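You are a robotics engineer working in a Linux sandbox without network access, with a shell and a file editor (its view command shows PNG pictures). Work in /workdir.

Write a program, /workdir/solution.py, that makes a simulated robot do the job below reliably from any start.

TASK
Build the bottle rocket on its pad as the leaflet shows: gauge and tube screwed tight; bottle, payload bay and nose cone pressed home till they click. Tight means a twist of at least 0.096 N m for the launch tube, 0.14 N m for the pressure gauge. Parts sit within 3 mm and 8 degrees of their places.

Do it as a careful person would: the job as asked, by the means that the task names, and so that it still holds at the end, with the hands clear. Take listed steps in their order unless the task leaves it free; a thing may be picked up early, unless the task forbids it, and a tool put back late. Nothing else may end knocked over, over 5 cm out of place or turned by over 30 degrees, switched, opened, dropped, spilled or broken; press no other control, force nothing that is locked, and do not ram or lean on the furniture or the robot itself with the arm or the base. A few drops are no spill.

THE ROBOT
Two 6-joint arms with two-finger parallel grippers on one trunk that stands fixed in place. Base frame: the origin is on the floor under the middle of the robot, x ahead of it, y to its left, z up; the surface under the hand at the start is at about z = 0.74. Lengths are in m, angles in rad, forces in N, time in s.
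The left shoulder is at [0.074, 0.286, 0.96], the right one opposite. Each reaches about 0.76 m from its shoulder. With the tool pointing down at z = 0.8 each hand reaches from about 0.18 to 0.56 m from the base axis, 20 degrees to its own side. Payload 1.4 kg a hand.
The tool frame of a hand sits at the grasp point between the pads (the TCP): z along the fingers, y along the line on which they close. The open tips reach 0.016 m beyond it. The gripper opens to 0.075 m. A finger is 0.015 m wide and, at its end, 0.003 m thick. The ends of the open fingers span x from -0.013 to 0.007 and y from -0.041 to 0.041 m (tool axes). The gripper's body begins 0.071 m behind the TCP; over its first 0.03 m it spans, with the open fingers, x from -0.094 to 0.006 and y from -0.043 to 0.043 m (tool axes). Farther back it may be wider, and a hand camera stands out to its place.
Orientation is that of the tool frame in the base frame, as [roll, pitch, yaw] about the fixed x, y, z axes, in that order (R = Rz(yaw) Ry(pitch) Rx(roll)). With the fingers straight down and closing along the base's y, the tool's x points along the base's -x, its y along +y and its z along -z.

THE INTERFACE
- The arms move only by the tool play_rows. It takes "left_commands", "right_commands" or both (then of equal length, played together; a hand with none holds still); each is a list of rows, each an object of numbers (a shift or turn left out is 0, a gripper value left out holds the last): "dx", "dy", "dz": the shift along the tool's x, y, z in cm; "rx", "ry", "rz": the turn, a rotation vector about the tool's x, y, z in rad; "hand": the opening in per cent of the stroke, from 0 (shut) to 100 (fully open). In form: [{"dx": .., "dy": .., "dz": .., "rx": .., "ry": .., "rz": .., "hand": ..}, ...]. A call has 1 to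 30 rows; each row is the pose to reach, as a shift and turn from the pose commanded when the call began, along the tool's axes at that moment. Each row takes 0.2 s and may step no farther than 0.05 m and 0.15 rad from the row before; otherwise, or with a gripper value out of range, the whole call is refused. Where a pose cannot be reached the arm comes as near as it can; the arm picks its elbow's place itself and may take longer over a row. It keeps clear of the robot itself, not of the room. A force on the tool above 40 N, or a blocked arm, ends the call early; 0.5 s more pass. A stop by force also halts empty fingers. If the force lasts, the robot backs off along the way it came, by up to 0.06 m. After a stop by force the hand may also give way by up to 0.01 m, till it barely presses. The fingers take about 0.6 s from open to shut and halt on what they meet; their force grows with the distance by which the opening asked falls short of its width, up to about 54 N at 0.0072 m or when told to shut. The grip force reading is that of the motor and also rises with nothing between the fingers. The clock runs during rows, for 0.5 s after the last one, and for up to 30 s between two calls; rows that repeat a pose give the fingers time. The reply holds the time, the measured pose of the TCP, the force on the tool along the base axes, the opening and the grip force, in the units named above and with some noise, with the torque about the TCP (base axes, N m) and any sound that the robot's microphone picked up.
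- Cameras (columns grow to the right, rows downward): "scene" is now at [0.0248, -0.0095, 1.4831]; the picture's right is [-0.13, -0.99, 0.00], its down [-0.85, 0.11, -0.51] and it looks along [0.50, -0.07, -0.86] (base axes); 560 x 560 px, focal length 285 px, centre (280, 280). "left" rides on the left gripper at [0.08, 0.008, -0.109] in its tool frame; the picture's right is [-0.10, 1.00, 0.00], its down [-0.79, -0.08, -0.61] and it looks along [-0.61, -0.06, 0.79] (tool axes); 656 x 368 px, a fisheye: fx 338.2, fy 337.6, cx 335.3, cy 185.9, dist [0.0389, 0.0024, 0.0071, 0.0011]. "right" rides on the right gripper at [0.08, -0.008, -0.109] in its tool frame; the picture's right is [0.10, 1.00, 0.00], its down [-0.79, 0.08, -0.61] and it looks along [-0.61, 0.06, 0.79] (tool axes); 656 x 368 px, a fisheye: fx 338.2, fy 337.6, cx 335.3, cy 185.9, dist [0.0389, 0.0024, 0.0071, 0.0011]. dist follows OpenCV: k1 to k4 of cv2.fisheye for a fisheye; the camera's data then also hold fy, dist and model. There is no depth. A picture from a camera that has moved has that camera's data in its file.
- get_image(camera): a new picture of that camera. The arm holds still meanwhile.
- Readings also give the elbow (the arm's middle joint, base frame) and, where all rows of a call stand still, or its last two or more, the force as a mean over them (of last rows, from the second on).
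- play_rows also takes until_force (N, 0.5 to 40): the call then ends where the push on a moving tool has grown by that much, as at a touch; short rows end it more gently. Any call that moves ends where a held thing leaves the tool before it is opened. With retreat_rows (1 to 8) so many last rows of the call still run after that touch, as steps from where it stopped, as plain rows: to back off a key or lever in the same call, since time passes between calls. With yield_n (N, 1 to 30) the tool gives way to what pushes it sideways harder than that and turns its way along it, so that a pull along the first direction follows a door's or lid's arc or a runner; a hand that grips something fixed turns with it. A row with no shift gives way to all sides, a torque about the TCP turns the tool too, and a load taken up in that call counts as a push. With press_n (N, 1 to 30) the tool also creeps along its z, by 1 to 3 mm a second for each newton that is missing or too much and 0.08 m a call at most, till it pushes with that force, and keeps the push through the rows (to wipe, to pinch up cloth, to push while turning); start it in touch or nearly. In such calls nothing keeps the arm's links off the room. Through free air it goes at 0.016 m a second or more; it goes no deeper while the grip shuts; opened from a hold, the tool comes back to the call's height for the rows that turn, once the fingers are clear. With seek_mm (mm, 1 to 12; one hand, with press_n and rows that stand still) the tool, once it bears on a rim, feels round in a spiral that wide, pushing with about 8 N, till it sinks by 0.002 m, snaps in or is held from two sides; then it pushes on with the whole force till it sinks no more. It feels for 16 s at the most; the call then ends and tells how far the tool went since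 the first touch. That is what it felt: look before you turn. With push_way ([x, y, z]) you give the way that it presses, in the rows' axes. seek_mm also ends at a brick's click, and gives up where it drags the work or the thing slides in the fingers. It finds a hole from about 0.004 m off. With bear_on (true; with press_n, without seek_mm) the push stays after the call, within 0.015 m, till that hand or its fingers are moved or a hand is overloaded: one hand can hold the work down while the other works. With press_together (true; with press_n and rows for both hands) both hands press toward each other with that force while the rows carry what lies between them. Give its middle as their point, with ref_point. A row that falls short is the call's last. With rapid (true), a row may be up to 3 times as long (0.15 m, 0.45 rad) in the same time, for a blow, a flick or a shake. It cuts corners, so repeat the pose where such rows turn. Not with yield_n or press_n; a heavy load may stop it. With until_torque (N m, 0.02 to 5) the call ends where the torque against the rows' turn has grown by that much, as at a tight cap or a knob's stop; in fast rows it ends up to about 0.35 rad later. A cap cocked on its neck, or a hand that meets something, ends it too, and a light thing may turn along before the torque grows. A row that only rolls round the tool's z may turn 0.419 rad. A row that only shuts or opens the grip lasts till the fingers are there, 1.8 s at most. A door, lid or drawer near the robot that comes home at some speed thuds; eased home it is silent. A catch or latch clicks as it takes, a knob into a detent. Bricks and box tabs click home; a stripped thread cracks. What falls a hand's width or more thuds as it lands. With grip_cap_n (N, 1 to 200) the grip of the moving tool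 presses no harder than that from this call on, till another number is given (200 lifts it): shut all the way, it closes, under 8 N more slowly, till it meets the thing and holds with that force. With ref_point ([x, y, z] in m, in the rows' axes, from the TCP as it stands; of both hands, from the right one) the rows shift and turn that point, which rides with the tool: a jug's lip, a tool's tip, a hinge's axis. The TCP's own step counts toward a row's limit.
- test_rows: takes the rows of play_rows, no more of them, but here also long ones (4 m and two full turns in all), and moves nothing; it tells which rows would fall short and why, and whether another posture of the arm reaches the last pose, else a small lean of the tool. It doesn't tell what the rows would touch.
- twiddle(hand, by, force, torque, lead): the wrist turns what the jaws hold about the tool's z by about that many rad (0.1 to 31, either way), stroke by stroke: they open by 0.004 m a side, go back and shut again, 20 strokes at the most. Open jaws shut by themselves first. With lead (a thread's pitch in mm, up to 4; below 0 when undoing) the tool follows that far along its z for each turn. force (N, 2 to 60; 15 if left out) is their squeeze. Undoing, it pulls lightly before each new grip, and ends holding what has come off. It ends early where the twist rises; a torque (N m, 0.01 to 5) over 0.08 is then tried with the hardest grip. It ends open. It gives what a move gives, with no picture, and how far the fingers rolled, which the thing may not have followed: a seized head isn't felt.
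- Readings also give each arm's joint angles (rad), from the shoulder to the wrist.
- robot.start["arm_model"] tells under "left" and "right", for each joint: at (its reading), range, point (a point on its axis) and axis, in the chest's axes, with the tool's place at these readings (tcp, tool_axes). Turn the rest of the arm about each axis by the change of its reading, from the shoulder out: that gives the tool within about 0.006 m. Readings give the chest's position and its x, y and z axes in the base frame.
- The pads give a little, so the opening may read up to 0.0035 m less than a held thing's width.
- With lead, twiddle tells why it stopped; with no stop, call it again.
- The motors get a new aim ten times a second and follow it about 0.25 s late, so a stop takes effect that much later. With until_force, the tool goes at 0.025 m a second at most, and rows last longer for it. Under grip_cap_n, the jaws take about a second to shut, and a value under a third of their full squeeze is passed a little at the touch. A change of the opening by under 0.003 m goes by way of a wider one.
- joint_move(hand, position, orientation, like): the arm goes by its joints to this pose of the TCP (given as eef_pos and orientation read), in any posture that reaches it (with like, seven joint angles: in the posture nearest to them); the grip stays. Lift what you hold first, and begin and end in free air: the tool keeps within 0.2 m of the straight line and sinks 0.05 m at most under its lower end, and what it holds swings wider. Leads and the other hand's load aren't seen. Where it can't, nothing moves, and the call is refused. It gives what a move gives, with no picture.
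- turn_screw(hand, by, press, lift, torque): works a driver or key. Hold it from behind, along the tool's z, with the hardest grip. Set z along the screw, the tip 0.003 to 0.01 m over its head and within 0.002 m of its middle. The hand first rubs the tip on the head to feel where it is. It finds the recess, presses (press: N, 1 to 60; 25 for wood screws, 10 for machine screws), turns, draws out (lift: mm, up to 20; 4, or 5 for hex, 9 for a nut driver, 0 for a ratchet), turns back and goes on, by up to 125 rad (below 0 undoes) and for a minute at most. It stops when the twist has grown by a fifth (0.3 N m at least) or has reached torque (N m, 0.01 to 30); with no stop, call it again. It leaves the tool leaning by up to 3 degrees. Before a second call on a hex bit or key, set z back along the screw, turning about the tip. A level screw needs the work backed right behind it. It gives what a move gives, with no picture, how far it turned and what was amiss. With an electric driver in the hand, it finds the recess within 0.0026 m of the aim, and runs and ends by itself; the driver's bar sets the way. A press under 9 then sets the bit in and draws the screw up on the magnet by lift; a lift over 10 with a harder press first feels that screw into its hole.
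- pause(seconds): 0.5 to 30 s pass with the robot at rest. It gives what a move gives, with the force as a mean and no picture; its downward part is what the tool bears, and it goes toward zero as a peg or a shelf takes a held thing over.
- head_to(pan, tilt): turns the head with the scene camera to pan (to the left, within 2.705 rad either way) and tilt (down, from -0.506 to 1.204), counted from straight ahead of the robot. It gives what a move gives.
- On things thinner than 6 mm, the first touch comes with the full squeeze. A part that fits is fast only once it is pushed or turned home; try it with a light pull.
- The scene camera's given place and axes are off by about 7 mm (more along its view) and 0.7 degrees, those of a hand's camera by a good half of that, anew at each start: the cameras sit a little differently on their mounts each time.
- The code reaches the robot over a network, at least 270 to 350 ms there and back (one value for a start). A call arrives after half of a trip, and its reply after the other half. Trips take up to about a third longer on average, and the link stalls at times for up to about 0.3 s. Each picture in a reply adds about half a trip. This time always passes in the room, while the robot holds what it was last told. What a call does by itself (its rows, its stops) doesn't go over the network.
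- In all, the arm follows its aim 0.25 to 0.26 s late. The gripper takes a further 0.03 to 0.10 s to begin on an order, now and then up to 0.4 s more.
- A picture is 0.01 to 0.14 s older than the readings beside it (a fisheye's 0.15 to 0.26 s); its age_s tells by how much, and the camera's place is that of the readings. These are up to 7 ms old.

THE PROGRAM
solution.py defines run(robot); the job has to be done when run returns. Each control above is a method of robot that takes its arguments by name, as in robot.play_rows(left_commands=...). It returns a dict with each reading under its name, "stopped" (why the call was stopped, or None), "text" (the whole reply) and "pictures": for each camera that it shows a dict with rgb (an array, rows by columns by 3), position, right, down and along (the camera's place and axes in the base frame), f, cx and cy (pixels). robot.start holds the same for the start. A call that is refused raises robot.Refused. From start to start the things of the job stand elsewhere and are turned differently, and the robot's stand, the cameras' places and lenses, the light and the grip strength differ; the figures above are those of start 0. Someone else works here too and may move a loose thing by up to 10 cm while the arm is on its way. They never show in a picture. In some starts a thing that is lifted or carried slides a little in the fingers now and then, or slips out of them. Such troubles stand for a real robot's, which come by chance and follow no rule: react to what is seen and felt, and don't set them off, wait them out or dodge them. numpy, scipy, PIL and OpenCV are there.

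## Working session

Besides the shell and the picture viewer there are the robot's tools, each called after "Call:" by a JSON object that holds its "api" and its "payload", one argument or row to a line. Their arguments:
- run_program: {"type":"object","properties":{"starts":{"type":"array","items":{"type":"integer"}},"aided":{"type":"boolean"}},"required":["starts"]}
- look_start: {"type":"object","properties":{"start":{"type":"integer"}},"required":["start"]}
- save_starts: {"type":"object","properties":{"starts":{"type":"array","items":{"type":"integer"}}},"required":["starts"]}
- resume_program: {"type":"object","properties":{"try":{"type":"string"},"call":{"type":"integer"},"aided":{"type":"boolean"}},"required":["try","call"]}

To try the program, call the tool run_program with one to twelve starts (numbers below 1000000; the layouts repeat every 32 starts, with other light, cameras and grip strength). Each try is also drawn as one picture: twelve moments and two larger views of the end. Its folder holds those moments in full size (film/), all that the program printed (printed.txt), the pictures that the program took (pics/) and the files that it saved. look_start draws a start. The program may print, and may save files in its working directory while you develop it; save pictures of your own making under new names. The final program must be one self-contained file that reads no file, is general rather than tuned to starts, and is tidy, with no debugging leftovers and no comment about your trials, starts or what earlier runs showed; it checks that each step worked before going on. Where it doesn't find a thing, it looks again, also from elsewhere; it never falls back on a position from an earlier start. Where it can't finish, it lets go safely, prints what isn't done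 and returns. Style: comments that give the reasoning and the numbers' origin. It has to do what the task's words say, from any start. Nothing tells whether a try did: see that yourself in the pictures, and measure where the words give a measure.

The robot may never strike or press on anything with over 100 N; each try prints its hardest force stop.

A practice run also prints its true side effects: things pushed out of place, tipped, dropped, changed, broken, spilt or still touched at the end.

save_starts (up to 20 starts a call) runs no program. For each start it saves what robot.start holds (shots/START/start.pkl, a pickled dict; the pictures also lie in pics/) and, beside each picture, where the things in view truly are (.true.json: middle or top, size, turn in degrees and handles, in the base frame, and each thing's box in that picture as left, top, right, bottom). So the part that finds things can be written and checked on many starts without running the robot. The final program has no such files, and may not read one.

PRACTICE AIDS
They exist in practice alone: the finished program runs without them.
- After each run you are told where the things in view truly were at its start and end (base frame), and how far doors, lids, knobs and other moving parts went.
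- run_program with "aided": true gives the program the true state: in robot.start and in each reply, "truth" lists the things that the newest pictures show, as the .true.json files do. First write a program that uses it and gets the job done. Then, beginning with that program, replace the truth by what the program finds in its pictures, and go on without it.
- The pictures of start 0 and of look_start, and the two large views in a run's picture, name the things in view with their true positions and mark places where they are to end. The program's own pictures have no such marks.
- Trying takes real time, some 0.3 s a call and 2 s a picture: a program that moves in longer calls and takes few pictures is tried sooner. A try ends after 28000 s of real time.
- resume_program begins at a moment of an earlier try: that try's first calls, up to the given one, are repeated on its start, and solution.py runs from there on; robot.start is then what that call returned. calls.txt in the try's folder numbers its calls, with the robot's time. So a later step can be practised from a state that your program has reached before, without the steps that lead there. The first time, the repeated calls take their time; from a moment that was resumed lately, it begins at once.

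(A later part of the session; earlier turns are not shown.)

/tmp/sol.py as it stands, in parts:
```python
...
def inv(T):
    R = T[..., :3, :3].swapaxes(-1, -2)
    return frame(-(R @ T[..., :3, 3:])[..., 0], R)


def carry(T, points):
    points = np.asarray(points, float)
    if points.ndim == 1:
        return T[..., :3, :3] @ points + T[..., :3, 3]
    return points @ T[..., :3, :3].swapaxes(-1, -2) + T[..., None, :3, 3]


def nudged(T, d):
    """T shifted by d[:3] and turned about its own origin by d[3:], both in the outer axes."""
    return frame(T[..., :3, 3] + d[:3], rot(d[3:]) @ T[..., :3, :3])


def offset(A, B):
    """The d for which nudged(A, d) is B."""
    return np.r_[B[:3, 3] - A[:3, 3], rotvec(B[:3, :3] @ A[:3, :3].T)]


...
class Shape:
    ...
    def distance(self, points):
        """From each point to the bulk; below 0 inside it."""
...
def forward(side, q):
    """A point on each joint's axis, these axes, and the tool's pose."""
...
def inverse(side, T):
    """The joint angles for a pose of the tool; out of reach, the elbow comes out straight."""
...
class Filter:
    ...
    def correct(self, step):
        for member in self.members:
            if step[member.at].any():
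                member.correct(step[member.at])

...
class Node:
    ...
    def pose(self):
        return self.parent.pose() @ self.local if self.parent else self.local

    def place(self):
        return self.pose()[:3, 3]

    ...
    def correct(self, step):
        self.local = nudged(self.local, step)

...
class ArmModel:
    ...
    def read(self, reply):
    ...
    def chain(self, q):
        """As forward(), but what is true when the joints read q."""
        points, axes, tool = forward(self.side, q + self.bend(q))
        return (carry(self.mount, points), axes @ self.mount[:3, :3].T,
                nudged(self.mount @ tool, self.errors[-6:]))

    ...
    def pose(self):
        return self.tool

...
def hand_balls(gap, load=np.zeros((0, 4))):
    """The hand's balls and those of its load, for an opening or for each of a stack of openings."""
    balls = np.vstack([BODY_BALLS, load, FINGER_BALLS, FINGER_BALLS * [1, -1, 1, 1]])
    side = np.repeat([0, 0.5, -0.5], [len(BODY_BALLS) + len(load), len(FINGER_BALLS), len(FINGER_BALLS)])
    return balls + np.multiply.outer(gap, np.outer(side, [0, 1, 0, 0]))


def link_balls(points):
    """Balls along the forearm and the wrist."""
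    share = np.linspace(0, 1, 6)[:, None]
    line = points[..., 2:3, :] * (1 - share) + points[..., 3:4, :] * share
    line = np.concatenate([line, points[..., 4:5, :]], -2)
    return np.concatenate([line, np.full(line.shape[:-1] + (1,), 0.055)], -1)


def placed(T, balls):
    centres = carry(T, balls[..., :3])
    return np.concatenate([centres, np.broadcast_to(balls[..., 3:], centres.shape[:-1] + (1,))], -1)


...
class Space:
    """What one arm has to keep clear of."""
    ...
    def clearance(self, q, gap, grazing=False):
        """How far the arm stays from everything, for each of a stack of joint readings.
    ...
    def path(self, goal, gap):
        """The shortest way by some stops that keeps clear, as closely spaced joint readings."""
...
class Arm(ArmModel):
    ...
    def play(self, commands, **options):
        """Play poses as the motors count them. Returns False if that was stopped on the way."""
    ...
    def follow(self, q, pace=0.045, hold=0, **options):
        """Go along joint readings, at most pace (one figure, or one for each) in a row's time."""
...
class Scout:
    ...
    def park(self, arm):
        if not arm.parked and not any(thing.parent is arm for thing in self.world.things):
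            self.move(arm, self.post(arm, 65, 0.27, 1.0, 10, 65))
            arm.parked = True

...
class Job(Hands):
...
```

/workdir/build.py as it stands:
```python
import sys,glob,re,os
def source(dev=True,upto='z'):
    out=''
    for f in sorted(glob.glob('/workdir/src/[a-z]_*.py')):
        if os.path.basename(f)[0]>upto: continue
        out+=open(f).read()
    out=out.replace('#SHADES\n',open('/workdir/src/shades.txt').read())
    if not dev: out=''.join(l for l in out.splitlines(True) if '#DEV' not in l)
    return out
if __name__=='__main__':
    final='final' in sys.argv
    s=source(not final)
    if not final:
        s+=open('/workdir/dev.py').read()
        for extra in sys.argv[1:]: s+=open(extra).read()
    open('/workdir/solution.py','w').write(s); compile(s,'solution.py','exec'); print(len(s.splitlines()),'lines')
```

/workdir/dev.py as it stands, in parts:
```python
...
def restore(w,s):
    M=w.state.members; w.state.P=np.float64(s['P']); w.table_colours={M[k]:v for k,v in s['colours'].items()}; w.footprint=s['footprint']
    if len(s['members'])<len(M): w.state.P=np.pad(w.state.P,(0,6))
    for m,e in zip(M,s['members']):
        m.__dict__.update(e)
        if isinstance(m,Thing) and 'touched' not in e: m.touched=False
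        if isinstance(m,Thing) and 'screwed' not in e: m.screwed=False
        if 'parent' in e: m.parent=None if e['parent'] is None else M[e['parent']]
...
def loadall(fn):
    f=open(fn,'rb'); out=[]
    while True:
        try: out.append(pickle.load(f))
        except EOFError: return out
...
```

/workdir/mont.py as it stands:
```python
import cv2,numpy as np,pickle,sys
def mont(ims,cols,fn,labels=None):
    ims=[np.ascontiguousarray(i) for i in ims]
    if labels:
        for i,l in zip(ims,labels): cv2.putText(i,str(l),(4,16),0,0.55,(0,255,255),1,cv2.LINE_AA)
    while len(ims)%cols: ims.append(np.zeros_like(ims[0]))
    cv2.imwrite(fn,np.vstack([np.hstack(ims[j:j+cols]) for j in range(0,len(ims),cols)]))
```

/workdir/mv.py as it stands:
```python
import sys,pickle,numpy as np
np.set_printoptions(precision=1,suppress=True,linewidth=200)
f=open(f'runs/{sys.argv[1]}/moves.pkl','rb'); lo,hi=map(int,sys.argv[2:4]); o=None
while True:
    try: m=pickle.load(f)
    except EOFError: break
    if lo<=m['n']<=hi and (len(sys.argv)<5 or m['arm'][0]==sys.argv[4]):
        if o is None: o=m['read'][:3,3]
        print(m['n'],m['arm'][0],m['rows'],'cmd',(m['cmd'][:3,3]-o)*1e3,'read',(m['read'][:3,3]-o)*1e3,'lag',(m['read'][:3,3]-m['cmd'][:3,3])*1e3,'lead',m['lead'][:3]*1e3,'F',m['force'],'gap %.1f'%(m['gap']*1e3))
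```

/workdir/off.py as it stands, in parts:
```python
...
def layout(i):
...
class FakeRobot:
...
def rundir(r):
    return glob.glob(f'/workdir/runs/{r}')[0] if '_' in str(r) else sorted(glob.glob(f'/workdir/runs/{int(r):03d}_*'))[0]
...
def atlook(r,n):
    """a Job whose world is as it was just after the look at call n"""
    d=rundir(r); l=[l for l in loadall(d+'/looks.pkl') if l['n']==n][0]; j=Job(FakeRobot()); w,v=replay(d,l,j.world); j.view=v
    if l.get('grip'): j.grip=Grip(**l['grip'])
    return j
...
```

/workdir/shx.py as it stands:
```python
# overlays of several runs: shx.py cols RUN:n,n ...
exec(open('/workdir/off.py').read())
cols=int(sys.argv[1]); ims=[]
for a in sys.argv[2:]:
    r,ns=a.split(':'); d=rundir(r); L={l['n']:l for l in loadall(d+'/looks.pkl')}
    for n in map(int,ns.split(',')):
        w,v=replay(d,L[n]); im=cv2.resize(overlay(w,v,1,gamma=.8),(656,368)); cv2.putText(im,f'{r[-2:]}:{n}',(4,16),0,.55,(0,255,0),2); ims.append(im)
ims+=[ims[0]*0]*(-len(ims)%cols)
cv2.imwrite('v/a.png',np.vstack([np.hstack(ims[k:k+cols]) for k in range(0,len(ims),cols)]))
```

```bash
cd /workdir && cat src/e_world.py && sed -n 1,127p src/c_parts.py
```

```text
# ---------------------------------------------------------------------------
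# What is where: one Kalman filter over the arms' errors, the cameras and the things
# ---------------------------------------------------------------------------

class Filter:
    def __init__(self):
        self.members = []
        self.P = np.zeros((0, 0))

    def enrol(self, member, sigma):
        """Give a member its share of the state, and return where that lies."""
        start = len(self.P)
        self.P = np.pad(self.P, (0, len(sigma)))
        self.P[start:, start:] = np.diag(np.square(sigma))
        self.members.append(member)
        return slice(start, len(self.P))

    def correct(self, step):
        for member in self.members:
            if step[member.at].any():
                member.correct(step[member.at])

    @contextlib.contextmanager
    def supposing(self):
        """What is changed or learnt in here is forgotten afterwards."""
        P, saved = self.P.copy(), [dict(vars(member)) for member in self.members]
        yield
        self.P = P
        for member, fields in zip(self.members, saved):
            vars(member).update(fields)


class Node:
    """A frame that rides on a parent (None: the room). Its place there is being estimated."""

    def __init__(self, state, parent=None, local=np.eye(4), sigma=np.zeros(6)):
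        self.state, self.parent, self.local = state, parent, local
        self.at = state.enrol(self, sigma)

    def pose(self):
        return self.parent.pose() @ self.local if self.parent else self.local

    def place(self):
        return self.pose()[:3, 3]

    def jacobian(self):
        """The twist of this frame in the room for each unit of the state."""
        if self.parent:
            J, axes = self.parent.jacobian(), self.parent.pose()[:3, :3]
        else:
            J, axes = np.zeros((6, len(self.state.P))), np.eye(3)
        J[:, self.at] += pose_twists(self.place(), axes)
        return J

    def correct(self, step):
        self.local = nudged(self.local, step)

    def blur(self, sigma, pivot=None, axes=np.eye(3)):
        """Allow that it has shifted, and turned about a pivot; all is given in its parent's frame."""
        M = pose_twists(np.zeros(3) if pivot is None else pivot - self.local[:3, 3], axes)
        self.state.P[self.at, self.at] += M * np.square(sigma) @ M.T

    def put(self, parent, local, sigma, pivot=None):
        """Forget where it was."""
        self.parent, self.local = parent, local
        self.state.P[self.at] = self.state.P[:, self.at] = 0
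        self.blur(sigma, pivot)


class Thing(Node):
    def __init__(self, state, kind, *where):
        super().__init__(state, *where)
        self.kind, self.shape = kind, SHAPES[kind]
        self.found = self.parent is not None
        self.built = False      # it has been fitted to the rocket
        self.screwed = False    # it may be caught in its thread, and would take the pad along if lifted
        self.touched = False    # it has been between the fingers, and so may have fallen over
        self.seat = None        # the place in which it has last stood or been tried
        self.last_place = None

    def known(self):
        return self.found and (not isinstance(self.parent, Thing) or self.parent.known())

    def rides_on(self, other):
        return other in (self, self.parent) or isinstance(self.parent, Thing) and self.parent.rides_on(other)

    def middle(self):
        return carry(self.pose(), self.shape.centre)


class Finger(Node):
    """Seeing the fingers tells how the camera sits on the hand."""

    def __init__(self, arm, side):
        self.state, self.parent, self.side = arm.state, arm, side
        self.kind, self.shape = 'finger', FINGERS[side]

    @property
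    def local(self):
        return frame([0, self.side * self.parent.gap / 2, 0])

    def jacobian(self):
        return self.parent.jacobian()


class ArmModel:
    """Where an arm truly is, given its readings.

    The readings are off by an offset in each joint, by the joints' give under the arm's weight,
    by a shift and tilt of the mount, and by a small rest that changes from posture to posture."""

    TYPICAL = np.r_[np.zeros(6), 0, 0, 0.01, 0.008, np.zeros(4), -0.018, np.zeros(6)]
    DRIFT = six(0.7, 0.7, 0.7, 0.08, 0.08, 0.08)
    SPREAD = np.r_[0.015, 0.015, 0.02, 0.04, 0.04, 0.025, 0.001, 0.0015, 0.006, 0.008,
                   0.004, 0.004, 0.005, 0.004, 0.007, DRIFT]

    def __init__(self, state, name, start):
        self.state, self.name, self.side = state, name, 1 if name == 'left' else -1
        self.errors = self.TYPICAL.copy()
        self.at = state.enrol(self, self.SPREAD)
        self.q = None
        self.read(start)
        self.fingers = [Finger(self, side) for side in (-1, 1)]
        self.camera = Node(state, self, inv(self.reading) @ camera_pose(start['pictures'][name]),
                           six(3, 2.5, 4, 0.3, 0.3, 0.3))

    def read(self, reply):
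        position, angles, self.gap, self.force, self.moment = (
            np.array(reply[f'{self.name}_{key}'])
            for key in ('eef_pos', 'orientation', 'finger_gap', 'wrist_force', 'moment'))
        self.reading = frame(position, Rotation.from_euler('xyz', angles).as_matrix())
        q = inverse(self.side, self.reading)
        if self.q is not None:
            rest = slice(self.at.stop - 6, self.at.stop)
            keep = math.exp(-norm(q - self.q) / 0.4)
            self.errors[-6:] *= keep
            self.state.P[rest] *= keep
            self.state.P[:, rest] *= keep
            self.state.P[rest, rest] += np.diag(self.DRIFT ** 2 * (1 - keep ** 2))
        self.q = q
        self.correct(0)

    def correct(self, step):
        self.errors = self.errors + step
        R = rot([*self.errors[13:15], 0])
        self.mount = frame(shoulder(self.side) - R @ shoulder(self.side) + self.errors[10:13], R)
        self.points, self.axes, self.tool = self.chain(self.q)

    def bend(self, q):
        bend = np.zeros_like(q) + self.errors[:6]
        bend[..., 1:5] += self.errors[6:10] * weight_torques(q)
        return bend

    def chain(self, q):
        """As forward(), but what is true when the joints read q."""
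        points, axes, tool = forward(self.side, q + self.bend(q))
        return (carry(self.mount, points), axes @ self.mount[:3, :3].T,
                nudged(self.mount @ tool, self.errors[-6:]))

    def solve(self, T):
        """What the joints have to read for the tool to be truly at T."""
        q = inverse(self.side, inv(self.mount) @ nudged(T, -self.errors[-6:]))
        return q - self.bend(q - self.bend(q))

    def pose(self):
        return self.tool

    def jacobian(self):
        J = np.zeros((6, len(self.state.P)))
        joints = twists(self.axes, self.points)
        J[:, self.at] = np.hstack([joints, joints[:, 1:5] * weight_torques(self.q),
                                   pose_twists(self.points[0])[:, :5],
                                   pose_twists(self.tool[:3, 3])])
        return J

    def bodies(self, camera):
        """What of this arm may hide things from a camera."""
        links = [(LINK, frame(a, onto(UP, b - a))) for a, b in zip(self.points[1:3], self.points[2:4])]
        case = [] if camera is self.camera else [(CAMERA_CASE, self.tool)]
        return ([(shape, T, None) for shape, T in links + case + [(PALM, self.tool)]]
                + [(finger.shape, finger.pose(), finger) for finger in self.fingers])


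def camera_pose(picture):
    return frame(picture['position'], Rotation.from_matrix(
        np.array([picture[axis] for axis in ('right', 'down', 'along')]).T).as_matrix())


# ---------------------------------------------------------------------------
# The things on the table and the robot's own body, as measured from pictures
# ---------------------------------------------------------------------------

# Each part's frame has its origin in the middle of its foot (a fin's: under the back of its
# T-shaped root, x toward the tip). The colour 'any' stands for what is clear or has no one colour.
# 'lit' is white that faces the sky, and so is brighter than the table.
COLOURS = ['table', 'green', 'red', 'yellow', 'blue', 'orange', 'wood', 'white', 'lit', 'grey', 'lead',
           'black', 'brass', 'paper', 'hand', 'any']
WHITE, LIT, ANY = map(COLOURS.index, ('white', 'lit', 'any'))
PAD_TOP = 22 * MM
SOCKET_PLACE, STUD_PLACE = (-0.028, -0.001, PAD_TOP), (0.0835, -0.0365, PAD_TOP)
RACK_SLOTS = [frame([-0.0255, y, 0.006]) for y in (-0.063, -0.021, 0.021, 0.063)]
STAND_HOLE = frame([-0.05, 0, 0.006])
CAN_PIVOT = 0.024 * UP      # over the collar's foot; the can rocks about it as on a ball
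RAILS = [frame(0.03075 * level(k * TURN / 4) + 0.0115 * UP, rot_z(k * TURN / 4)) for k in range(4)]


def ring(colour, inner, outer, height):
    profile = [(inner, 0), (outer, 0), (outer, height), (inner, height), (inner, 0)]
    return Shape().turned(colour, profile, soft=[4]).post(outer, 0, height)


def can_shape():
    can = Shape().turned('blue', [(19.4, 0), (29.7, 0), (29.7, 63), (27.8, 63), (27.8, 12),
                                  (19.4, 2), (19.4, 0)], soft=[4, 5])
    for k, s in itertools.product(range(4), (-1, 1)):
        place = frame(R=rot_z(k * TURN / 4))
        can.box('blue', (28.5, 38), (s * 5.6, s * 8), (8, 55.8), place=place)
        can.box('blue', (35.1, 37.99), (s * 2.65, s * 6), (8.01, 55.79), place=place)
    return can.post(30, 0, 63).solid((-38, 38), (-8, 8), (8, 56)).solid((-8, 8), (-38, 38), (8, 56))


def fin_shape():
    blade = [(3, 0), (55.1, 0), (55.1, 21.2), (11.9, 64), (3, 64)]
    # The root counts as 7 mm longer than it is, so that fingers on the blade keep well off it.
    fin = Shape().box('red', (0, 4.1), (-5, 5), (0, 64)).solid((0, 11.5), (-5, 5), (0, 64))
    for x, z in (55, 26), (45, 37), (34, 48), (23, 58), (13, 64):
        fin.solid((0, x), (-2, 2), (0, z))
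    return fin.block('red', [(x, y, z) for x, z in blade for y in (-2, 2)])


def rack_shape():
    rack = Shape().box('wood', (-42, 42), (-80.5, 80.5), (0, 5.5))
    for slot, s in itertools.product(RACK_SLOTS, (-1, 1)):
        rack.box('wood', (9, 51), (s * 2.5, s * 7), (-1, 9), place=slot, edges=False)
    return rack.solid((-42, 42), (-81, 81), (0, 6)).solid((-17, 26), (-70, 70), (0, 15))


def leaflet_shape():
    """A card that leans back on a folded foot; x runs along it, y away from its reader."""
    slope = frame(R=rot_x(-0.5))
    # Only its lowest part is told by its colour: the rest is full of print, and has the wall behind it.
    sheet = (Shape().box('paper', (-210, 210), (0, 2), (0, 90), place=slope)
             .box('any', (-210, 210), (0, 2), (90, 302), place=slope)
             .box('green', (94, 191), (-0.2, 1), (18, 75), place=slope))
    for z in range(0, 260, 20):
        sheet.solid((-215, 215), (0.54 * z - 3, 190), (z, z + 20))
    return sheet


SHAPES = {name: shape.done() for name, shape in dict(
    pad=Shape().box('green', (-113, 113), (-70, 70), (0, 20.5))
    .solid((-113, 113), (-70, 70), (0, 22)).solid((113, 133), (-30, 30), (0, 16)),
    socket=Shape().turned('grey', [(16.1, -1), (16.1, 20), (11.7, 20), (10.2, 18), (10.2, 2),
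                                   (0, 2)], soft=[4]).post(16, 0, 20),
    stud=Shape().turned('brass', [(5, -1), (5, 9), (4, 10), (0, 10)], soft=[1]).post(6, 0, 12),
    rack=rack_shape(),
    stand=Shape().box('wood', (-85.5, 85.5), (-32, 32), (0, 22))
    .solid((-86, 86), (-32, 32), (0, 22)),
    leaflet=leaflet_shape(),
    rocket=Shape().turned('any', [(0, 0), (30, 0), (30, 180), (0, 180)]).post(30, 0, 180).post(80, 50, 100),
    gauge=Shape().turned('brass', [(0, 0), (11.5, 0), (11.5, 13.2, 'black'), (19.7, 13.2),
                                   (19.7, 28), (18, 28, 'lit'), (0, 28)])
    .post(12, 0, 13).post(20, 13, 28),
    tube=ring('white', 6.5, 10, 95),
    seal=ring('black', 10.5, 16.5, 7.4),
    collar=Shape().turned('yellow', [(17.3, 0), (29.1, 0), (29.1, 4.4), (23.9, 4.4), (23.9, 46),
                                     (17.3, 46), (17.3, 0)], soft=[6]).post(29, 0, 5).post(24, 0, 46),
    can=can_shape(),
    fin=fin_shape(),
    bottle=Shape().turned('any', [(13, 0), (13, 9.6, 'red'), (13, 15.3, 'any'), (15, 18), (13, 22),
                                  (25, 60), (26, 78.3, 'red'), (26, 87.3, 'any'), (26, 94.8, 'red'),
                                  (26, 103.8, 'any'), (25.5, 132), (18, 139), (0, 139)])
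    .post(16, 0, 40).post(26, 40, 139),
    bay=Shape().turned('white', [(0, 22), (26.9, 22), (26.9, 0), (30.2, 0), (30.2, 24), (26.2, 24),
                                 (26.2, 32.6), (23.3, 32.6), (23.3, 24, 'lit'), (0, 24)], soft=[1])
    .post(30, 0, 24).post(26, 0, 33),
    ballast=Shape().turned('lead', [(0, 0), (21.25, 0), (21.25, 18), (14.5, 18, 'black'),
                                    (14.5, 12.9, 'lead'), (0, 12.9)]).post(21.3, 0, 18),
    chute=Shape().turned('orange', [(0, 0), (10.7, 0), (13.6, 2.9), (13.6, 14.9, 'white'),
                                    (13.6, 19.5, 'orange'), (13.6, 31.1), (10.7, 34), (0, 34)])
    .post(14, 0, 34),
    nose=Shape().turned('red', [(0, 50), (26.7, 30), (26.7, 0), (29.1, 0), (29.2, 20), (29.6, 35),
                                (28.3, 50), (24.5, 62), (17.7, 75), (11, 84), (5.7, 90.5), (0, 93)],
                        soft=[1])
    .post(29.6, 0, 56).post(24, 0, 72).post(15, 0, 87).post(6, 0, 93),
).items()}

# A finger's cross-sections from the tip back: z, x of its front and back, y of its inner and
# outer face at the front, y of its outer face at the back; y counts from where the pads meet.
FINGER = np.array([(15.0, 6.6, -5.7, 0.0, 2.65, 2.65),
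                   (-12.1, 6.5, -28.4, 0.65, 7.6, 5.0),
                   (-50.5, 6.7, -64.7, 3.7, 23.3, 9.0),
                   (-60.0, 4.5, -80.0, 4.5, 25.2, 12.0)])


def finger_shape(side):
    finger = Shape()
    rings = [[(front, side * inner, z), (front, side * outer, z), (back, side * inner, z),
              (back, side * thin, z)] for z, front, back, inner, outer, thin in FINGER]
    for a, b in zip(rings, rings[1:]):
        finger.block('hand', a + b)
    return finger.done()


FINGERS = {side: finger_shape(side) for side in (-1, 1)}
# The gripper's body with its slides, its motor, and the camera on its stalk, in the tool's frame.
PALM = (Shape().box('any', (-94, 8), (-58, 58), (-101, -61))
        .box('any', (-80, -8), (-36, 36), (-200, -101))
        .box('any', (-10, 66), (-12, 12), (-135, -112)).done())
CAMERA_CASE = Shape().box('any', (62, 100), (-24, 24), (-132, -92)).done()
TRUNK = (Shape().box('any', (-80, 160), (-435, 435), (795, 857))
         .solid((-80, 165), (-440, 440), (790, 862)).post(60, 857, 1500).done())
LINK = Shape().turned('any', [(0, -50), (56, -50), (56, 310), (0, 310)]).done()
```

```bash
cd /workdir && export OMP_NUM_THREADS=1 OPENBLAS_NUM_THREADS=1; grep -E '^\[(42[0-9]|43[0-9]|44[0-2])\]' runs/034_start49/log.txt | cut -c1-200; python3 mv.py 034_start49 425 440; ls runs/034_start49 runs/034_start49/film | head -40; sed -n 428,440p runs/034_start49/calls.txt | cut -c1-200
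```

```text
[420]   step -1.209 -1.159 M [13. 12. 40.] F [-0.4 -1.7  0.7] lag 45
[420] total 1.85
[423] look r | tube 0.86 e[4.7 4.7 0.3] t0/0
[423] height 0.6
[426] gap 18.2
[427]   >> stopped in row 2 (right hand): the torque grew by the amount asked; the commanded pose is now the measured one
[427] stroke -0.00 of -2.09 M [22. -4. -9.] F [-2.8 -0.5 -0.5] lag 0
[428]   step -0.055 -0.036 M [-15.  -6.  20.] F [-7.7 -3.2 -0.4] lag 19
[429]   step -0.080 -0.049 M [-12.  12.  28.] F [-4.6 -2.1  0.5] lag 32
[429] total 1.86
[432] look r | tube 0.84 e[ 4.6  4.9 -0.1] t1/0
[432] home? tube [0.  0.1 0.2] lean 0.5 score 0.84
[432] mark
[432] === seal
[432] === rake seal
[435] look l | seal 0.85 e[ 6.4  5.4 -0.4] t0/0
[441] look l | seal 0.83 e[ 6.3  5.5 -0.4] t0/0
425 r 1 cmd [ 1.  -1.1 -1.3] read [0. 0. 0.] lag [-1.   1.1  1.3] lead [ 0.5 -1.1 -0.8] F [-3.5 -0.8 -0.8] gap 36.2
426 r 6 cmd [ 1.  -1.1 -1.3] read [0.1 0.3 0.2] lag [-0.9  1.4  1.5] lead [ 0.5 -1.1 -0.8] F [0.8 1.3 1.2] gap 18.2
427 r 22 cmd [ 1.1 -2.4 -2.8] read [-0.6  1.9  0.1] lag [-1.7  4.3  2.9] lead [ 0.5 -1.1 -0.8] F [-2.8 -0.5 -0.5] gap 18.2
428 r 1 cmd [ 0.7 -0.7 -3.6] read [ 0.1  0.4 -0.3] lag [-0.6  1.1  3.3] lead [ 0.5 -1.1 -0.8] F [-7.7 -3.2 -0.4] gap 18.2
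429 r 1 cmd [ 0.7 -0.7 -3.7] read [ 0.2  0.5 -0.2] lag [-0.5  1.2  3.5] lead [ 0.5 -1.1 -0.8] F [-4.6 -2.1  0.5] gap 18.2
430 r 2 cmd [ 0.7 -0.7 -3.7] read [-1.   1.2 -1.2] lag [-1.7  1.9  2.5] lead [ 0.5 -1.1 -0.8] F [2.  1.3 1.3] gap 36.2
431 r 4 cmd [ -1.7 -21.7  35.1] read [ -3.7 -21.4  29.9] lag [-2.   0.3 -5.2] lead [ 0.5 -1.1 -0.8] F [ 1.5  0.5 -1. ] gap 36.2
433 r 21 cmd [-326.6 -499.   155.5] read [-325.3 -498.9  155.8] lag [1.3 0.1 0.3] lead [0. 0. 3.] F [ 2.3 -2.5  2.2] gap 36.2
434 l 29 cmd [217.5  32.5 -72.3] read [219.4  32.3 -67.4] lag [ 1.9 -0.2  4.9] lead [0. 0. 3.] F [-1.2  0.2  1.6] gap 0.0
436 l 1 cmd [216.9  33.8 -72.2] read [217.5  34.5 -73. ] lag [ 0.6  0.7 -0.8] lead [0. 0. 3.] F [-10.9   5.    2.9] gap 0.0
437 l 1 cmd [216.5  33.1 -74.2] read [218.   32.2 -71.7] lag [ 1.5 -0.9  2.5] lead [-0.5 -0.7  1. ] F [-2.7  0.6  0.8] gap 0.0
438 l 1 cmd [215.9  34.  -74.2] read [217.6  32.3 -72.4] lag [ 1.7 -1.7  1.8] lead [-1.1  0.4  1. ] F [ 1.3 -0.7  0.5] gap 0.0
439 l 1 cmd [215.5  35.  -74.2] read [216.   34.6 -78. ] lag [ 0.5 -0.4 -3.8] lead [-1.5  1.3  1. ] F [-8.3  3.9  1.9] gap 0.0
440 l 1 cmd [216.2  34.3 -74.2] read [217.6  33.6 -74.4] lag [ 1.4 -0.7 -0.2] lead [-0.8  0.6  1. ] F [-4.3  0.6  0.6] gap 0.0
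runs/034_start49:
calls.txt
film
film.png
log.txt
looks.pkl
marks.pkl
moves.pkl
pics
printed.txt
solution.py

runs/034_start49/film:
00_0s.png
01_45s.png
02_118s.png
03_204s.png
04_334s.png
05_507s.png
06_788s.png
07_933s.png
08_1112s.png
09_1286s.png
10_1462s.png
11_1650s.png
428 704.0 s play_rows
429 705.0 s play_rows
430 706.5 s play_rows
431 708.1 s play_rows
432 708.4 s get_image
433 717.0 s play_rows
434 724.1 s play_rows
435 724.5 s get_image
436 725.9 s play_rows
437 727.0 s play_rows
438 728.0 s play_rows
439 729.1 s play_rows
440 730.2 s play_rows
```

```bash
cd /workdir && export OMP_NUM_THREADS=1 OPENBLAS_NUM_THREADS=1; cat > pc.py <<'E'
exec(open('/workdir/off.py').read())
r,n=sys.argv[1],int(sys.argv[2])
d=rundir(r); m=[m for m in loadall(d+'/marks.pkl') if m['n']==n][-1]; j=Job(FakeRobot()); w=j.world; restore(w,m['world'])
M=loadall(d+'/moves.pkl'); mv={x['n']:x for x in M}
R=w.arms[1]; R.q=mv[433]['q']; R.correct(0)
a=w.arms[0]; a.opening=0
goal=mv[434]['q']
sp=Space(w,a,loaded=True); gap=max(a.gap,a.opening); q=sp.path(goal,gap); c=sp.clearance(q,gap)
b=w.parts['bottle']; print('bottle',b.place(),'true',layout(17)['bottle'][:3,3],'seal',w.parts['seal'].place(), 'stand',w.parts['stand'].place())
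pts,_,tool=a.chain(q)
for i in range(0,len(q),6):
    balls=np.vstack([link_balls(pts[i]),placed(tool[i],hand_balls(0.))]); dd=b.shape.distance(carry(inv(b.pose()),balls[:,:3]))-balls[:,3]
    print(i,tool[i][:3,3]*1e3,'z',tool[i][:3,2],'x',tool[i][:3,0],'clear %.0f'%(c[i]*1e3),'bottle %.0f'%(dd.min()*1e3),dd.argmin(),balls[dd.argmin()]*1e3)
i=-1;balls=np.vstack([link_balls(pts[i]),placed(tool[i],hand_balls(0.))]); dd=b.shape.distance(carry(inv(b.pose()),balls[:,:3]))-balls[:,3]
print(tool[i][:3,3]*1e3,dd.min(),dd.argmin(), 'bottle top in tool', carry(inv(tool[i]),b.place()+[0,0,.139])*1e3)
E
python3 pc.py 034_start49 432; python3 shx.py 2 034_start49:435 
```

```text
bottle [0.74 0.1  0.74] true [0.73 0.09 0.74] seal [ 0.72 -0.01  0.74] stand [0.67 0.3  0.74]
0 [ 176.31  543.84 1004.54] z [ 0.08  0.18 -0.98] x [-0.42 -0.89 -0.19] clear 35 bottle 665 19 [ 207.84  521.65 1088.88   22.  ]
6 [ 206.45  554.49 1013.1 ] z [ 0.13  0.23 -0.96] x [-0.48 -0.84 -0.26] clear 35 bottle 651 19 [ 233.19  524.84 1096.8    22.  ]
12 [ 238.64  561.56 1022.61] z [ 0.19  0.27 -0.94] x [-0.53 -0.78 -0.33] clear 35 bottle 635 19 [ 259.68  525.14 1105.26   22.  ]
18 [ 272.41  564.78 1033.08] z [ 0.25  0.31 -0.92] x [-0.57 -0.72 -0.4 ] clear 35 bottle 618 19 [ 286.97  522.36 1114.25   22.  ]
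24 [ 307.3   563.91 1044.46] z [ 0.31  0.33 -0.89] x [-0.61 -0.65 -0.46] clear 35 bottle 599 19 [ 314.68  516.38 1123.75   22.  ]
30 [ 342.76  558.77 1056.73] z [ 0.38  0.35 -0.85] x [-0.63 -0.58 -0.52] clear 35 bottle 580 19 [ 342.41  507.1  1133.73   22.  ]
36 [ 378.28  549.26 1069.85] z [ 0.46  0.36 -0.81] x [-0.64 -0.5  -0.58] clear 35 bottle 559 19 [ 369.77  494.47 1144.19   22.  ]
42 [ 413.28  535.36 1083.79] z [ 0.53  0.35 -0.77] x [-0.64 -0.43 -0.64] clear 35 bottle 538 19 [ 396.33  478.51 1155.08   22.  ]
48 [ 447.2  517.1 1098.5] z [ 0.6   0.34 -0.73] x [-0.63 -0.36 -0.69] clear 35 bottle 517 19 [ 421.68  459.29 1166.37   22.  ]
54 [ 479.5   494.59 1113.92] z [ 0.67  0.31 -0.68] x [-0.61 -0.28 -0.74] clear 35 bottle 497 19 [ 445.4   436.93 1178.04   22.  ]
60 [ 509.63  468.04 1130.  ] z [ 0.73  0.27 -0.62] x [-0.58 -0.22 -0.78] clear 35 bottle 471 75 [ 517.18  469.3  1117.44    1.43]
66 [ 538.42  447.33 1119.85] z [ 0.75  0.24 -0.62] x [-0.55 -0.28 -0.78] clear 35 bottle 438 75 [ 546.33  447.87 1107.45    1.43]
72 [ 566.    424.06 1108.8 ] z [ 0.76  0.21 -0.61] x [-0.53 -0.34 -0.78] clear 35 bottle 403 75 [ 574.24  423.88 1096.62    1.43]
78 [ 592.08  398.36 1096.91] z [ 0.77  0.18 -0.61] x [-0.5  -0.41 -0.76] clear 35 bottle 367 75 [ 600.63  397.46 1084.97    1.43]
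84 [ 616.38  370.36 1084.19] z [ 0.78  0.15 -0.6 ] x [-0.48 -0.47 -0.74] clear 35 bottle 331 75 [ 625.2   368.74 1072.53    1.43]
90 [ 638.65  340.25 1070.69] z [ 0.79  0.12 -0.6 ] x [-0.46 -0.53 -0.71] clear 35 bottle 293 75 [ 647.72  337.92 1059.34    1.43]
96 [ 658.65  308.23 1056.44] z [ 0.8   0.09 -0.59] x [-0.44 -0.59 -0.68] clear 35 bottle 255 75 [ 667.93  305.19 1045.43    1.43]
102 [ 676.15  274.53 1041.48] z [ 0.81  0.05 -0.59] x [-0.42 -0.65 -0.63] clear 35 bottle 217 75 [ 685.62  270.8  1030.85    1.43]
108 [ 690.98  239.39 1025.86] z [ 0.81  0.02 -0.58] x [-0.41 -0.7  -0.59] clear 35 bottle 180 75 [ 700.6   234.99 1015.63    1.43]
114 [ 702.95  203.1  1009.61] z [ 0.81 -0.02 -0.58] x [-0.39 -0.75 -0.53] clear 35 bottle 143 31 [711.45 199.99 998.01   1.43]
120 [711.93 165.95 992.79] z [ 0.82 -0.05 -0.58] x [-0.38 -0.79 -0.47] clear 35 bottle 110 31 [720.51 162.04 981.49   1.43]
126 [717.82 128.22 975.43] z [ 0.82 -0.08 -0.57] x [-0.37 -0.83 -0.41] clear 35 bottle 84 31 [726.45 123.55 964.47   1.43]
132 [720.55  90.25 957.59] z [ 0.82 -0.12 -0.57] x [-0.36 -0.87 -0.34] clear 35 bottle 67 31 [729.19  84.83 946.99   1.43]
138 [720.07  52.35 939.31] z [ 0.81 -0.16 -0.56] x [-0.35 -0.9  -0.27] clear 35 bottle 53 33 [732.49  55.66 931.98   1.37]
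144 [716.38  14.83 920.65] z [ 0.81 -0.19 -0.56] x [-0.35 -0.92 -0.19] clear 35 bottle 57 46 [717.18  37.36 926.69   2.02]
150 [715.74  -4.7  888.24] z [ 0.81 -0.21 -0.55] x [-0.34 -0.93 -0.15] clear 35 bottle 44 62 [702.    47.14 910.16   2.45]
156 [717.45  -5.43 842.21] z [ 0.81 -0.21 -0.55] x [-0.34 -0.93 -0.15] clear 21 bottle 20 118 [700.19  67.52 888.99   3.17]
162 [715.04  -4.41 796.35] z [ 0.81 -0.21 -0.55] x [-0.34 -0.93 -0.15] clear 3 bottle 3 7 [692.39  73.54 885.76  22.  ]
[713.34  -3.68 781.18] 0.0035308616819454686 7 bottle top in tool [-114.78  -61.05  -55.  ]
```

```bash
cd /workdir && export OMP_NUM_THREADS=1 OPENBLAS_NUM_THREADS=1; grep -E '^\[(12[5-9]|13[0-9]|14[0-9]|15[0-2])\]' runs/034_start46/log.txt | cut -c1-160; cat > pc.py <<'E'
exec(open('/workdir/off.py').read())
r,n=sys.argv[1],int(sys.argv[2]); lo,hi=int(sys.argv[3]),int(sys.argv[4])
j=atlook(r,n); w=j.world; d=rundir(r)
b=w.parts['bottle']; print('bottle',b.place()*1e3,'true',layout(int(r.split('start')[1]))['bottle'][:3,3]*1e3)
for x in loadall(d+'/moves.pkl'):
  if lo<=x['n']<=hi:
    a=w.arms[x['arm']!='left']; pts,_,tool=a.chain(x['q'])
    balls=np.vstack([link_balls(pts),placed(tool,hand_balls(x['gap']))]); dd=b.shape.distance(carry(inv(b.pose()),balls[:,:3]))-balls[:,3]
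    print(x['n'],x['arm'][0],x['rows'],tool[:3,3]*1e3,'z',tool[:3,2],'bottle %.0f'%(dd.min()*1e3),dd.argmin(),'top in tool', carry(inv(tool),b.place()+[0,0,.139])*1e3,'F',x['force'])
E
python3 pc.py 034_start46 135 132 150
```

```text
[126] gap 38.7
[127]   >> stopped in row 2 (right hand): the torque grew by the amount asked; the commanded pose is now the measured one
[127] stroke -0.02 of -3.14 M [ -6.   4. -16.] F [ 0.1  0.4 -0.2] lag 0
[128]   step -0.068 -0.034 M [ 3.  6. 30.] F [ 4.4 -0.4  0.3] lag 35
[129]   step -0.093 -0.051 M [-1. 12. 28.] F [1.5 0.2 0.3] lag 44
[130]   step -0.118 -0.072 M [ 2.  3. 27.] F [ 0.  -1.5 -0.9] lag 48
[130] total 2.59
[133] look r | gauge 0.73 e[ 7.3 -5.9  1.1] t0/0
[133] home? gauge [-0.5  0.5  0.5] lean 0.4 score 0.73
[133] mark
[133] === tube
[133] leg 6.5 left tilt 70 goal
[136] look l | tube 0.14 e[11.1 -6.9  0.9] t0/0
[145] look l | tube 0.07 e[11.2 -6.9  0.9] t0/0
[145] TROUBLE the tube is not where it was
[145] === tube
[145] === seek tube
[152]   find tube [(0.78, [0.75, 0.07]), (0.75, [0.75, 0.07])] stand
[152] leg 6.0 left tilt 70 goalTraceback (most recent call last):
  File "/workdir/pc.py", line 3, in <module>
    j=atlook(r,n); w=j.world; d=rundir(r)
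  File "<string>", line 85, in atlook
IndexError: list index out of range
```

```bash
cd /workdir && export OMP_NUM_THREADS=1 OPENBLAS_NUM_THREADS=1; python3 pc.py 034_start46 136 132 150; python3 shx.py 2 034_start46:136,145
```

```text
bottle [561.64 155.81 740.  ] true [550. 160. 740.]
132 r 4 [ 492.56 -179.45  828.41] z [-0.05  0.15 -0.99] bottle 224 7 top in tool [-320.71 -129.9    -2.77] F [-1.1 -0.5 -1.5]
134 r 23 [ 182.53 -550.05 1004.67] z [ 0.07 -0.16 -0.98] bottle 684 0 top in tool [482.76 650.58  38.07] F [ 1.2 -3.3  1.8]
135 l 25 [711.74  76.27 848.55] z [ 0.93 -0.17 -0.33] bottle 9 26 top in tool [  25.51   50.21 -163.14] F [-7.4  2.6  1. ]
137 l 1 [710.95  74.84 847.31] z [ 0.93 -0.17 -0.33] bottle 9 26 top in tool [  24.54   51.77 -163.02] F [-1.7 -0.3  0.5]
138 l 1 [712.1   75.72 839.19] z [ 0.92 -0.17 -0.34] bottle 9 26 top in tool [  18.76   51.54 -166.22] F [-2.4  0.9  0.3]
139 l 2 [735.01  70.25 819.35] z [ 0.92 -0.17 -0.37] bottle 7 6 top in tool [  12.79   53.35 -194.75] F [ 0.1 -0.7  0.8]
140 l 4 [749.12  69.87 825.46] z [ 0.92 -0.17 -0.35] bottle 14 6 top in tool [  19.     50.94 -206.02] F [ 1.1 -0.6 -0.5]
141 l 1 [754.46  67.24 846.49] z [ 0.94 -0.18 -0.29] bottle 23 6 top in tool [  28.56   50.77 -206.62] F [ 1.1 -0.2  0.8]
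142 l 2 [745.93  71.05 821.08] z [ 0.91 -0.16 -0.38] bottle 14 6 top in tool [  20.91   50.39 -203.78] F [ 4.1 -1.1 -1.2]
143 l 1 [749.72  68.14 837.26] z [ 0.93 -0.17 -0.32] bottle 19 6 top in tool [  24.62   51.49 -203.82] F [ 6.1 -2.1 -2.2]
144 l 1 [748.6   69.94 827.49] z [ 0.92 -0.17 -0.35] bottle 16 6 top in tool [  22.25   50.35 -204.83] F [-4.4  1.1 -0.2]
146 l 29 [ 177.71  543.62 1000.6 ] z [ 0.08  0.15 -0.99] bottle 504 19 top in tool [ 208.12 -510.23   94.52] F [2.7 2.1 0.4]
148 r 17 [432.03 -86.72 995.72] z [ 0.12  0.16 -0.98] bottle 258 46 top in tool [-243.38   32.71  170.12] F [-5.6 -4.1 -4.3]
150 r 17 [ 179.62 -549.38 1004.06] z [ 0.07 -0.16 -0.98] bottle 684 0 top in tool [477.59 655.14  39.63] F [ 0.8 -2.5  2.9]
```

View /workdir/v/a.png

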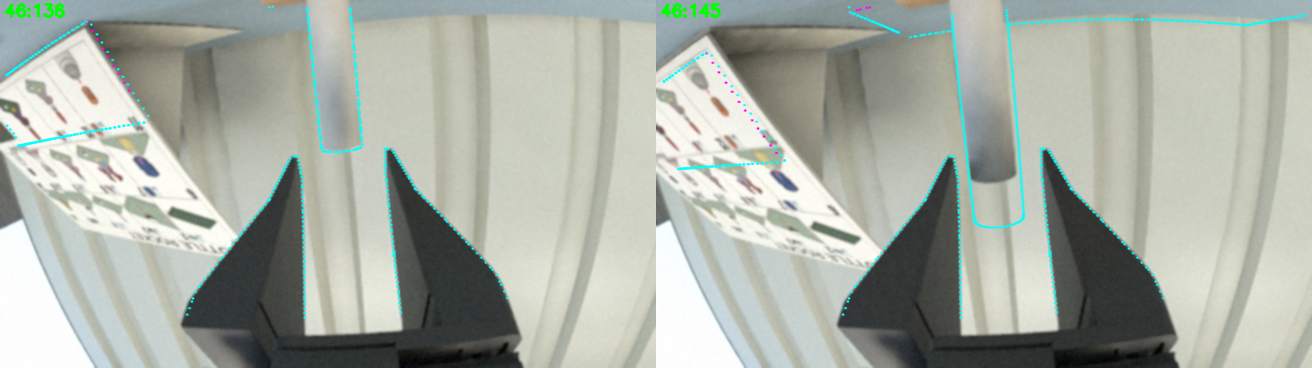

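```bash
cd /workdir && export OMP_NUM_THREADS=1 OPENBLAS_NUM_THREADS=1; python3 - <<'E'
exec(open('/workdir/off.py').read())
np.set_printoptions(precision=3)
for x in loadall('runs/034_start46/moves.pkl'):
  if 135<=x['n']<=144 or 153<=x['n']<=175:
    if x['arm']=='left':
      qc=inverse(1,x['cmd']); print(x['n'],x['rows'],'cmd',(x['cmd'][:3,3]*1e3).round(1),'lag',((x['read'][:3,3]-x['cmd'][:3,3])*1e3).round(1),'qc',qc[1:4],'q-qc',((x['q']-qc)[1:4]*1e3).round(),x['stopped'] or '')
E
```

```text
135 25 cmd [715.9  86.2 819.9] lag [-0.4 -0.8  4.1] qc [ 1.163  1.063 -0.208] q-qc [-11.   9.  -4.] 
137 1 cmd [715.8  84.5 819.5] lag [-1.1 -0.5  3.3] qc [ 1.167  1.058 -0.206] q-qc [-12.  14.  -6.] 
138 1 cmd [716.9  85.1 813.7] lag [-1.3 -0.2  1.1] qc [ 1.184  1.045 -0.207] q-qc [-7.  7.  3.] 
139 2 cmd [743.1  80.5 804.2] lag [-4.8 -0.8 -9. ] qc [ 1.36   0.723 -0.061] q-qc [ 6.  3. 18.] 
140 4 cmd [757.3  79.7 811.3] lag [ -4.3  -0.4 -10.3] qc [1.454 0.522 0.018] q-qc [ 18. -22.  36.] 
141 1 cmd [757.5  79.2 813.2] lag [ 2.1 -2.7  8.2] qc [1.446 0.535 0.007] q-qc [ -9.   3. -15.] 
142 2 cmd [753.9  80.6 813.2] lag [ -4.7   0.  -16.2] qc [1.447 0.505 0.071] q-qc [ 33. -30.  33.] 
143 1 cmd [756.2  79.3 813.2] lag [-2.  -1.8 -0.7] qc [1.439 0.543 0.012] q-qc [-12.  25. -11.] 
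144 1 cmd [755.9  80.1 813.2] lag [ -3.5  -0.7 -10.1] qc [1.453 0.503 0.052] q-qc [14. -7. 16.] 
153 13 cmd [712.8  78.1 818.3] lag [0.1 0.1 2.9] qc [ 1.184  1.07  -0.27 ] q-qc [-8.  4.  2.] 
155 22 cmd [175.1 519.7 998.3] lag [ 1.   3.2 -0.6] qc [0.023 1.721 1.339] q-qc [10. -8. -5.] 
160 10 cmd [ 410.   300.3 1010.7] lag [-2.5 -0.3 -0.8] qc [0.119 1.581 1.064] q-qc [-2.  3.  7.] 
162 10 cmd [174.8 519.9 998.1] lag [ 1.5  1.8 -0.9] qc [0.024 1.721 1.339] q-qc [ -0.   3. -12.] 
168 25 cmd [715.6  83.8 817.9] lag [-0.4 -1.4  6.8] qc [ 1.169  1.065 -0.221] q-qc [-17.  18. -14.] 
170 25 cmd [175.  519.4 998.6] lag [ 0.3 -1.5 -6.3] qc [0.023 1.72  1.341] q-qc [  6.  20. -13.] 
175 10 cmd [ 410.   300.2 1010.6] lag [-1.  -0.8 -1.4] qc [0.119 1.581 1.064] q-qc [-4.  9. -5.] 
```

```bash
cd /workdir && cat x_sync.py | head -30; cat build.py; cat > x_ring.py <<'E'
def STOP(job):
    a=job.arms[0]; np.set_printoptions(precision=1)
    job.park(job.arms[1]); job.park(a)
    q0=a.q.copy(); 
    far=np.array([1.0,1.454,0.522,0.018,1.45,0.]); near=np.array([1.0,1.184,1.045,-0.207,1.45,0.])
    up=np.array([1.0,.9,1.045,0.1,1.45,0.])
    a.follow(np.linspace(q0,up,30),0.03); a.follow(np.linspace(up,near,10),0.02)
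    def lag(tag): print(tag,((a.reading[:3,3]-a.command[:3,3])*1e3),((a.q-inverse(1,a.command))[1:4]*1e3).round())
    for rows in (3,10,25):
        for to,fro in ((far,near),(near,far)):
            a.play(list(forward(1,np.linspace(fro,to,rows+1)[1:])[2])); lag(f'rows {rows} {"out" if to is far else "in"}')
            for k in range(5 if to is far else 2):
                a.play([a.command]*(1+k%2)); lag('   hold')
    a.follow(np.linspace(near,up,10),0.02); a.follow(np.linspace(up,q0,30),0.03)
E
python3 build.py x_ring.py
```

```text
def STOP(job):
    a=job.arms[1] if job.arms[1].name=='right' else job.arms[0]; R=job.robot
    def lag(s): print(s,'lag',offset(a.command,a.reading)/six(1,1,1,1,1,1),flush=True)
    def tour():
        T=a.tool.copy(); 
        for d in ([0.1,0.1,0],[0,-0.1,0.05],[0,0,0]):
            a.lead[:]=0; a.follow(a.reach([shifted(T,np.array(d))]),0.03); lag('  tour')
    tour()
    print(R.test_rows(right_commands=[dict(dx=1.0)])['text'])
    print(R.test_rows(right_commands=[dict(dx=90.0)])['text'])
    r=R.play_rows(right_commands=[dict(dx=0.,hand=100.)]); print(r['text']); print(r.keys())
    # spoil the record
    a.command=nudged(a.command,six(6,-5,4,1.5,-1,2)); tour()
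    for k in range(3):
        T=a.reading
        like=r['right_joint angles']
        r=R.joint_move(hand='right',position=T[:3,3].tolist(),orientation=Rotation.from_matrix(T[:3,:3]).as_euler('xyz').tolist(),like=list(like))
        print(r['text'] if k==0 else r['clock']); a.read(r); a.command=T; lag('joint_move'); tour()
        a.command=nudged(a.command,six(-6,-5,4,-1.5,-1,2)); tour()
        r=R.play_rows(right_commands=[dict(dx=0.,hand=100.)]); a.read(r); print(r['clock'])
    raise Enough
import sys,glob,re,os
def source(dev=True,upto='z'):
    out=''
    for f in sorted(glob.glob('/workdir/src/[a-z]_*.py')):
        if os.path.basename(f)[0]>upto: continue
        out+=open(f).read()
    out=out.replace('#SHADES\n',open('/workdir/src/shades.txt').read())
    if not dev: out=''.join(l for l in out.splitlines(True) if '#DEV' not in l)
    return out
if __name__=='__main__':
    final='final' in sys.argv
    s=source(not final)
    if not final:
        s+=open('/workdir/dev.py').read()
        for extra in sys.argv[1:]: s+=open(extra).read()
    open('/workdir/solution.py','w').write(s); compile(s,'solution.py','exec'); print(len(s.splitlines()),'lines')
2875 lines
```

Call:
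{"api": "run_program", "payload": {
  "starts": [0],
  "aided": true
}}

```text
start 0: the program ran to its end; ended at 65 s after 34 calls; force stops 0; side effects: none; picture: runs/036_start0/film.png
truly, at the start (base frame, m): launch pad middle [0.429, -0.077, 0.761], turned -82.0 degrees; neck seal middle [0.291, -0.08, 0.744], turned -3.0 degrees; release collar middle [0.281, 0.035, 0.763], turned -34.0 degrees; fin can middle [0.348, 0.272, 0.771], turned 133.0 degrees; rocket fin middle [0.381, -0.322, 0.778], turned -68.0 degrees; rocket fin middle [0.42, -0.307, 0.778], turned -68.0 degrees; rocket fin middle [0.459, -0.291, 0.778], turned -68.0 degrees; rocket fin middle [0.498, -0.276, 0.778], turned -68.0 degrees; ballast weight middle [0.294, -0.253, 0.749], turned -143.0 degrees; rolled parachute middle [0.301, -0.423, 0.757], turned 114.0 degrees; launch tube middle [0.534, 0.166, 0.793], turned -56.0 degrees; rocket bottle middle [0.66, -0.091, 0.809], turned -107.0 degrees; payload bay middle [0.585, -0.182, 0.756], turned 7.0 degrees; nose cone middle [0.641, -0.321, 0.786], turned 91.0 degrees; pressure gauge middle [0.64, 0.147, 0.754], turned 8.0 degrees; fin holder middle [0.439, -0.297, 0.747], turned -68.0 degrees
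truly, at the end (base frame, m): launch pad middle [0.429, -0.077, 0.761], turned -82.0 degrees; neck seal middle [0.291, -0.08, 0.744], turned -3.0 degrees; release collar middle [0.281, 0.035, 0.763], turned -34.0 degrees; fin can middle [0.348, 0.272, 0.771], turned 133.0 degrees; rocket fin middle [0.381, -0.322, 0.778], turned -68.0 degrees; rocket fin middle [0.42, -0.307, 0.778], turned -68.0 degrees; rocket fin middle [0.459, -0.291, 0.778], turned -68.0 degrees; rocket fin middle [0.498, -0.276, 0.778], turned -68.0 degrees; ballast weight middle [0.294, -0.253, 0.749], turned -143.0 degrees; rolled parachute middle [0.301, -0.423, 0.757], turned 114.0 degrees; launch tube middle [0.534, 0.166, 0.793], turned -56.0 degrees; rocket bottle middle [0.66, -0.091, 0.809], turned -107.0 degrees; payload bay middle [0.585, -0.182, 0.756], turned 7.0 degrees; nose cone middle [0.641, -0.321, 0.786], turned 91.0 degrees; pressure gauge middle [0.64, 0.147, 0.754], turned 8.0 degrees; fin holder middle [0.439, -0.297, 0.747], turned -68.0 degrees
rows 3 out [-2.6  3.3  3.8] [ 13. -40.  27.]
   hold [-0.4  2.2  4.6] [ 10. -38.  25.]
   hold [-0.4  2.2  4.5] [ 11. -38.  25.]
   hold [-0.4  2.1  4.5] [  9. -35.  23.]
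   hold [-0.4  2.1  4.4] [ 10. -35.  23.]
   hold [-0.4  2.1  4.4] [ 10. -35.  23.]
rows 3 in [-0.5  0.4 -2.4] [ 6. -2. -3.]
   hold [-0.6  0.3 -3.2] [ 7. -3. -2.]
   hold [-0.6  0.3 -3.2] [ 7. -3. -2.]
rows 10 out [0.5 0.9 2. ] [ 10. -28.  18.]
   hold [0.1 1.3 1.3] [ 10. -24.  12.]
   hold [0.1 1.2 1.3] [  9. -21.  10.]
   hold [0.1 1.2 1.2] [  9. -21.  10.]
   hold [0.1 1.2 1.2] [  9. -21.  10.]
   hold [0.1 1.2 1.2] [  9. -21.  10.]
rows 10 in [-1.2 -1.9 -6.5] [ 6. 10. -8.]
   hold [-1.3 -2.  -6.9] [  6.  11. -10.]
   hold [-1.3 -2.  -6.9] [  6.  11. -10.]
rows 25 out [0.7 1.8 2. ] [ 13. -30.  10.]
   hold [ 0.   1.4 -0.6] [ 18. -34.  16.]
   hold [-0.1  1.4 -0.6] [ 17. -32.  15.]
   hold [-0.1  1.4 -0.7] [ 17. -32.  15.]
   hold [-0.1  1.4 -0.7] [ 17. -32.  15.]
   hold [-0.1  1.4 -0.7] [ 17. -32.  15.]
rows 25 in [-1.2 -1.2 -6.4] [ 9.  2. -1.]
   hold [-1.3 -1.3 -6.8] [ 9.  3. -2.]
   hold [-1.3 -1.3 -6.7] [ 9.  3. -2.]
 | cpu 1 real 1 min
```

```bash
cd /workdir && cat > x_ring.py <<'E'
def STOP(job):
    a=job.arms[0]; np.set_printoptions(precision=1)
    job.park(job.arms[1]); job.park(a)
    q0=a.q.copy(); M=[m for m in loadall('/workdir/runs/034_start46/moves.pkl') if 135<=m['n']<=144]
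    Q=[inverse(1,m['cmd'])+[1.3,0,0,0,0,0] for m in M]; print(Q[0])
    up=Q[0]+[0,-.3,0,.3,0,0]
    a.opening=.036
    a.follow(np.linspace(q0,up,30),0.03); a.follow(np.linspace(up,Q[0],10),0.02)
    def lag(tag): print(tag,((a.reading[:3,3]-a.command[:3,3])*1e3),((a.q-inverse(1,a.command))[1:4]*1e3).round())
    for m,q in zip(M[1:],Q[1:]):
        T=forward(1,q)[2]; c=a.command
        a.play([nudged(c,k*offset(c,T)) for k in np.linspace(0,1,m['rows']+1)[1:]]); lag(m['n'])
    for k in range(5): a.play([a.command]*(1+k%2)); lag('   hold')
    a.follow(np.linspace(Q[-1],up,10),0.02); a.follow(np.linspace(up,q0,30),0.03)
E
python3 build.py x_ring.py
```

```text
2875 lines
```

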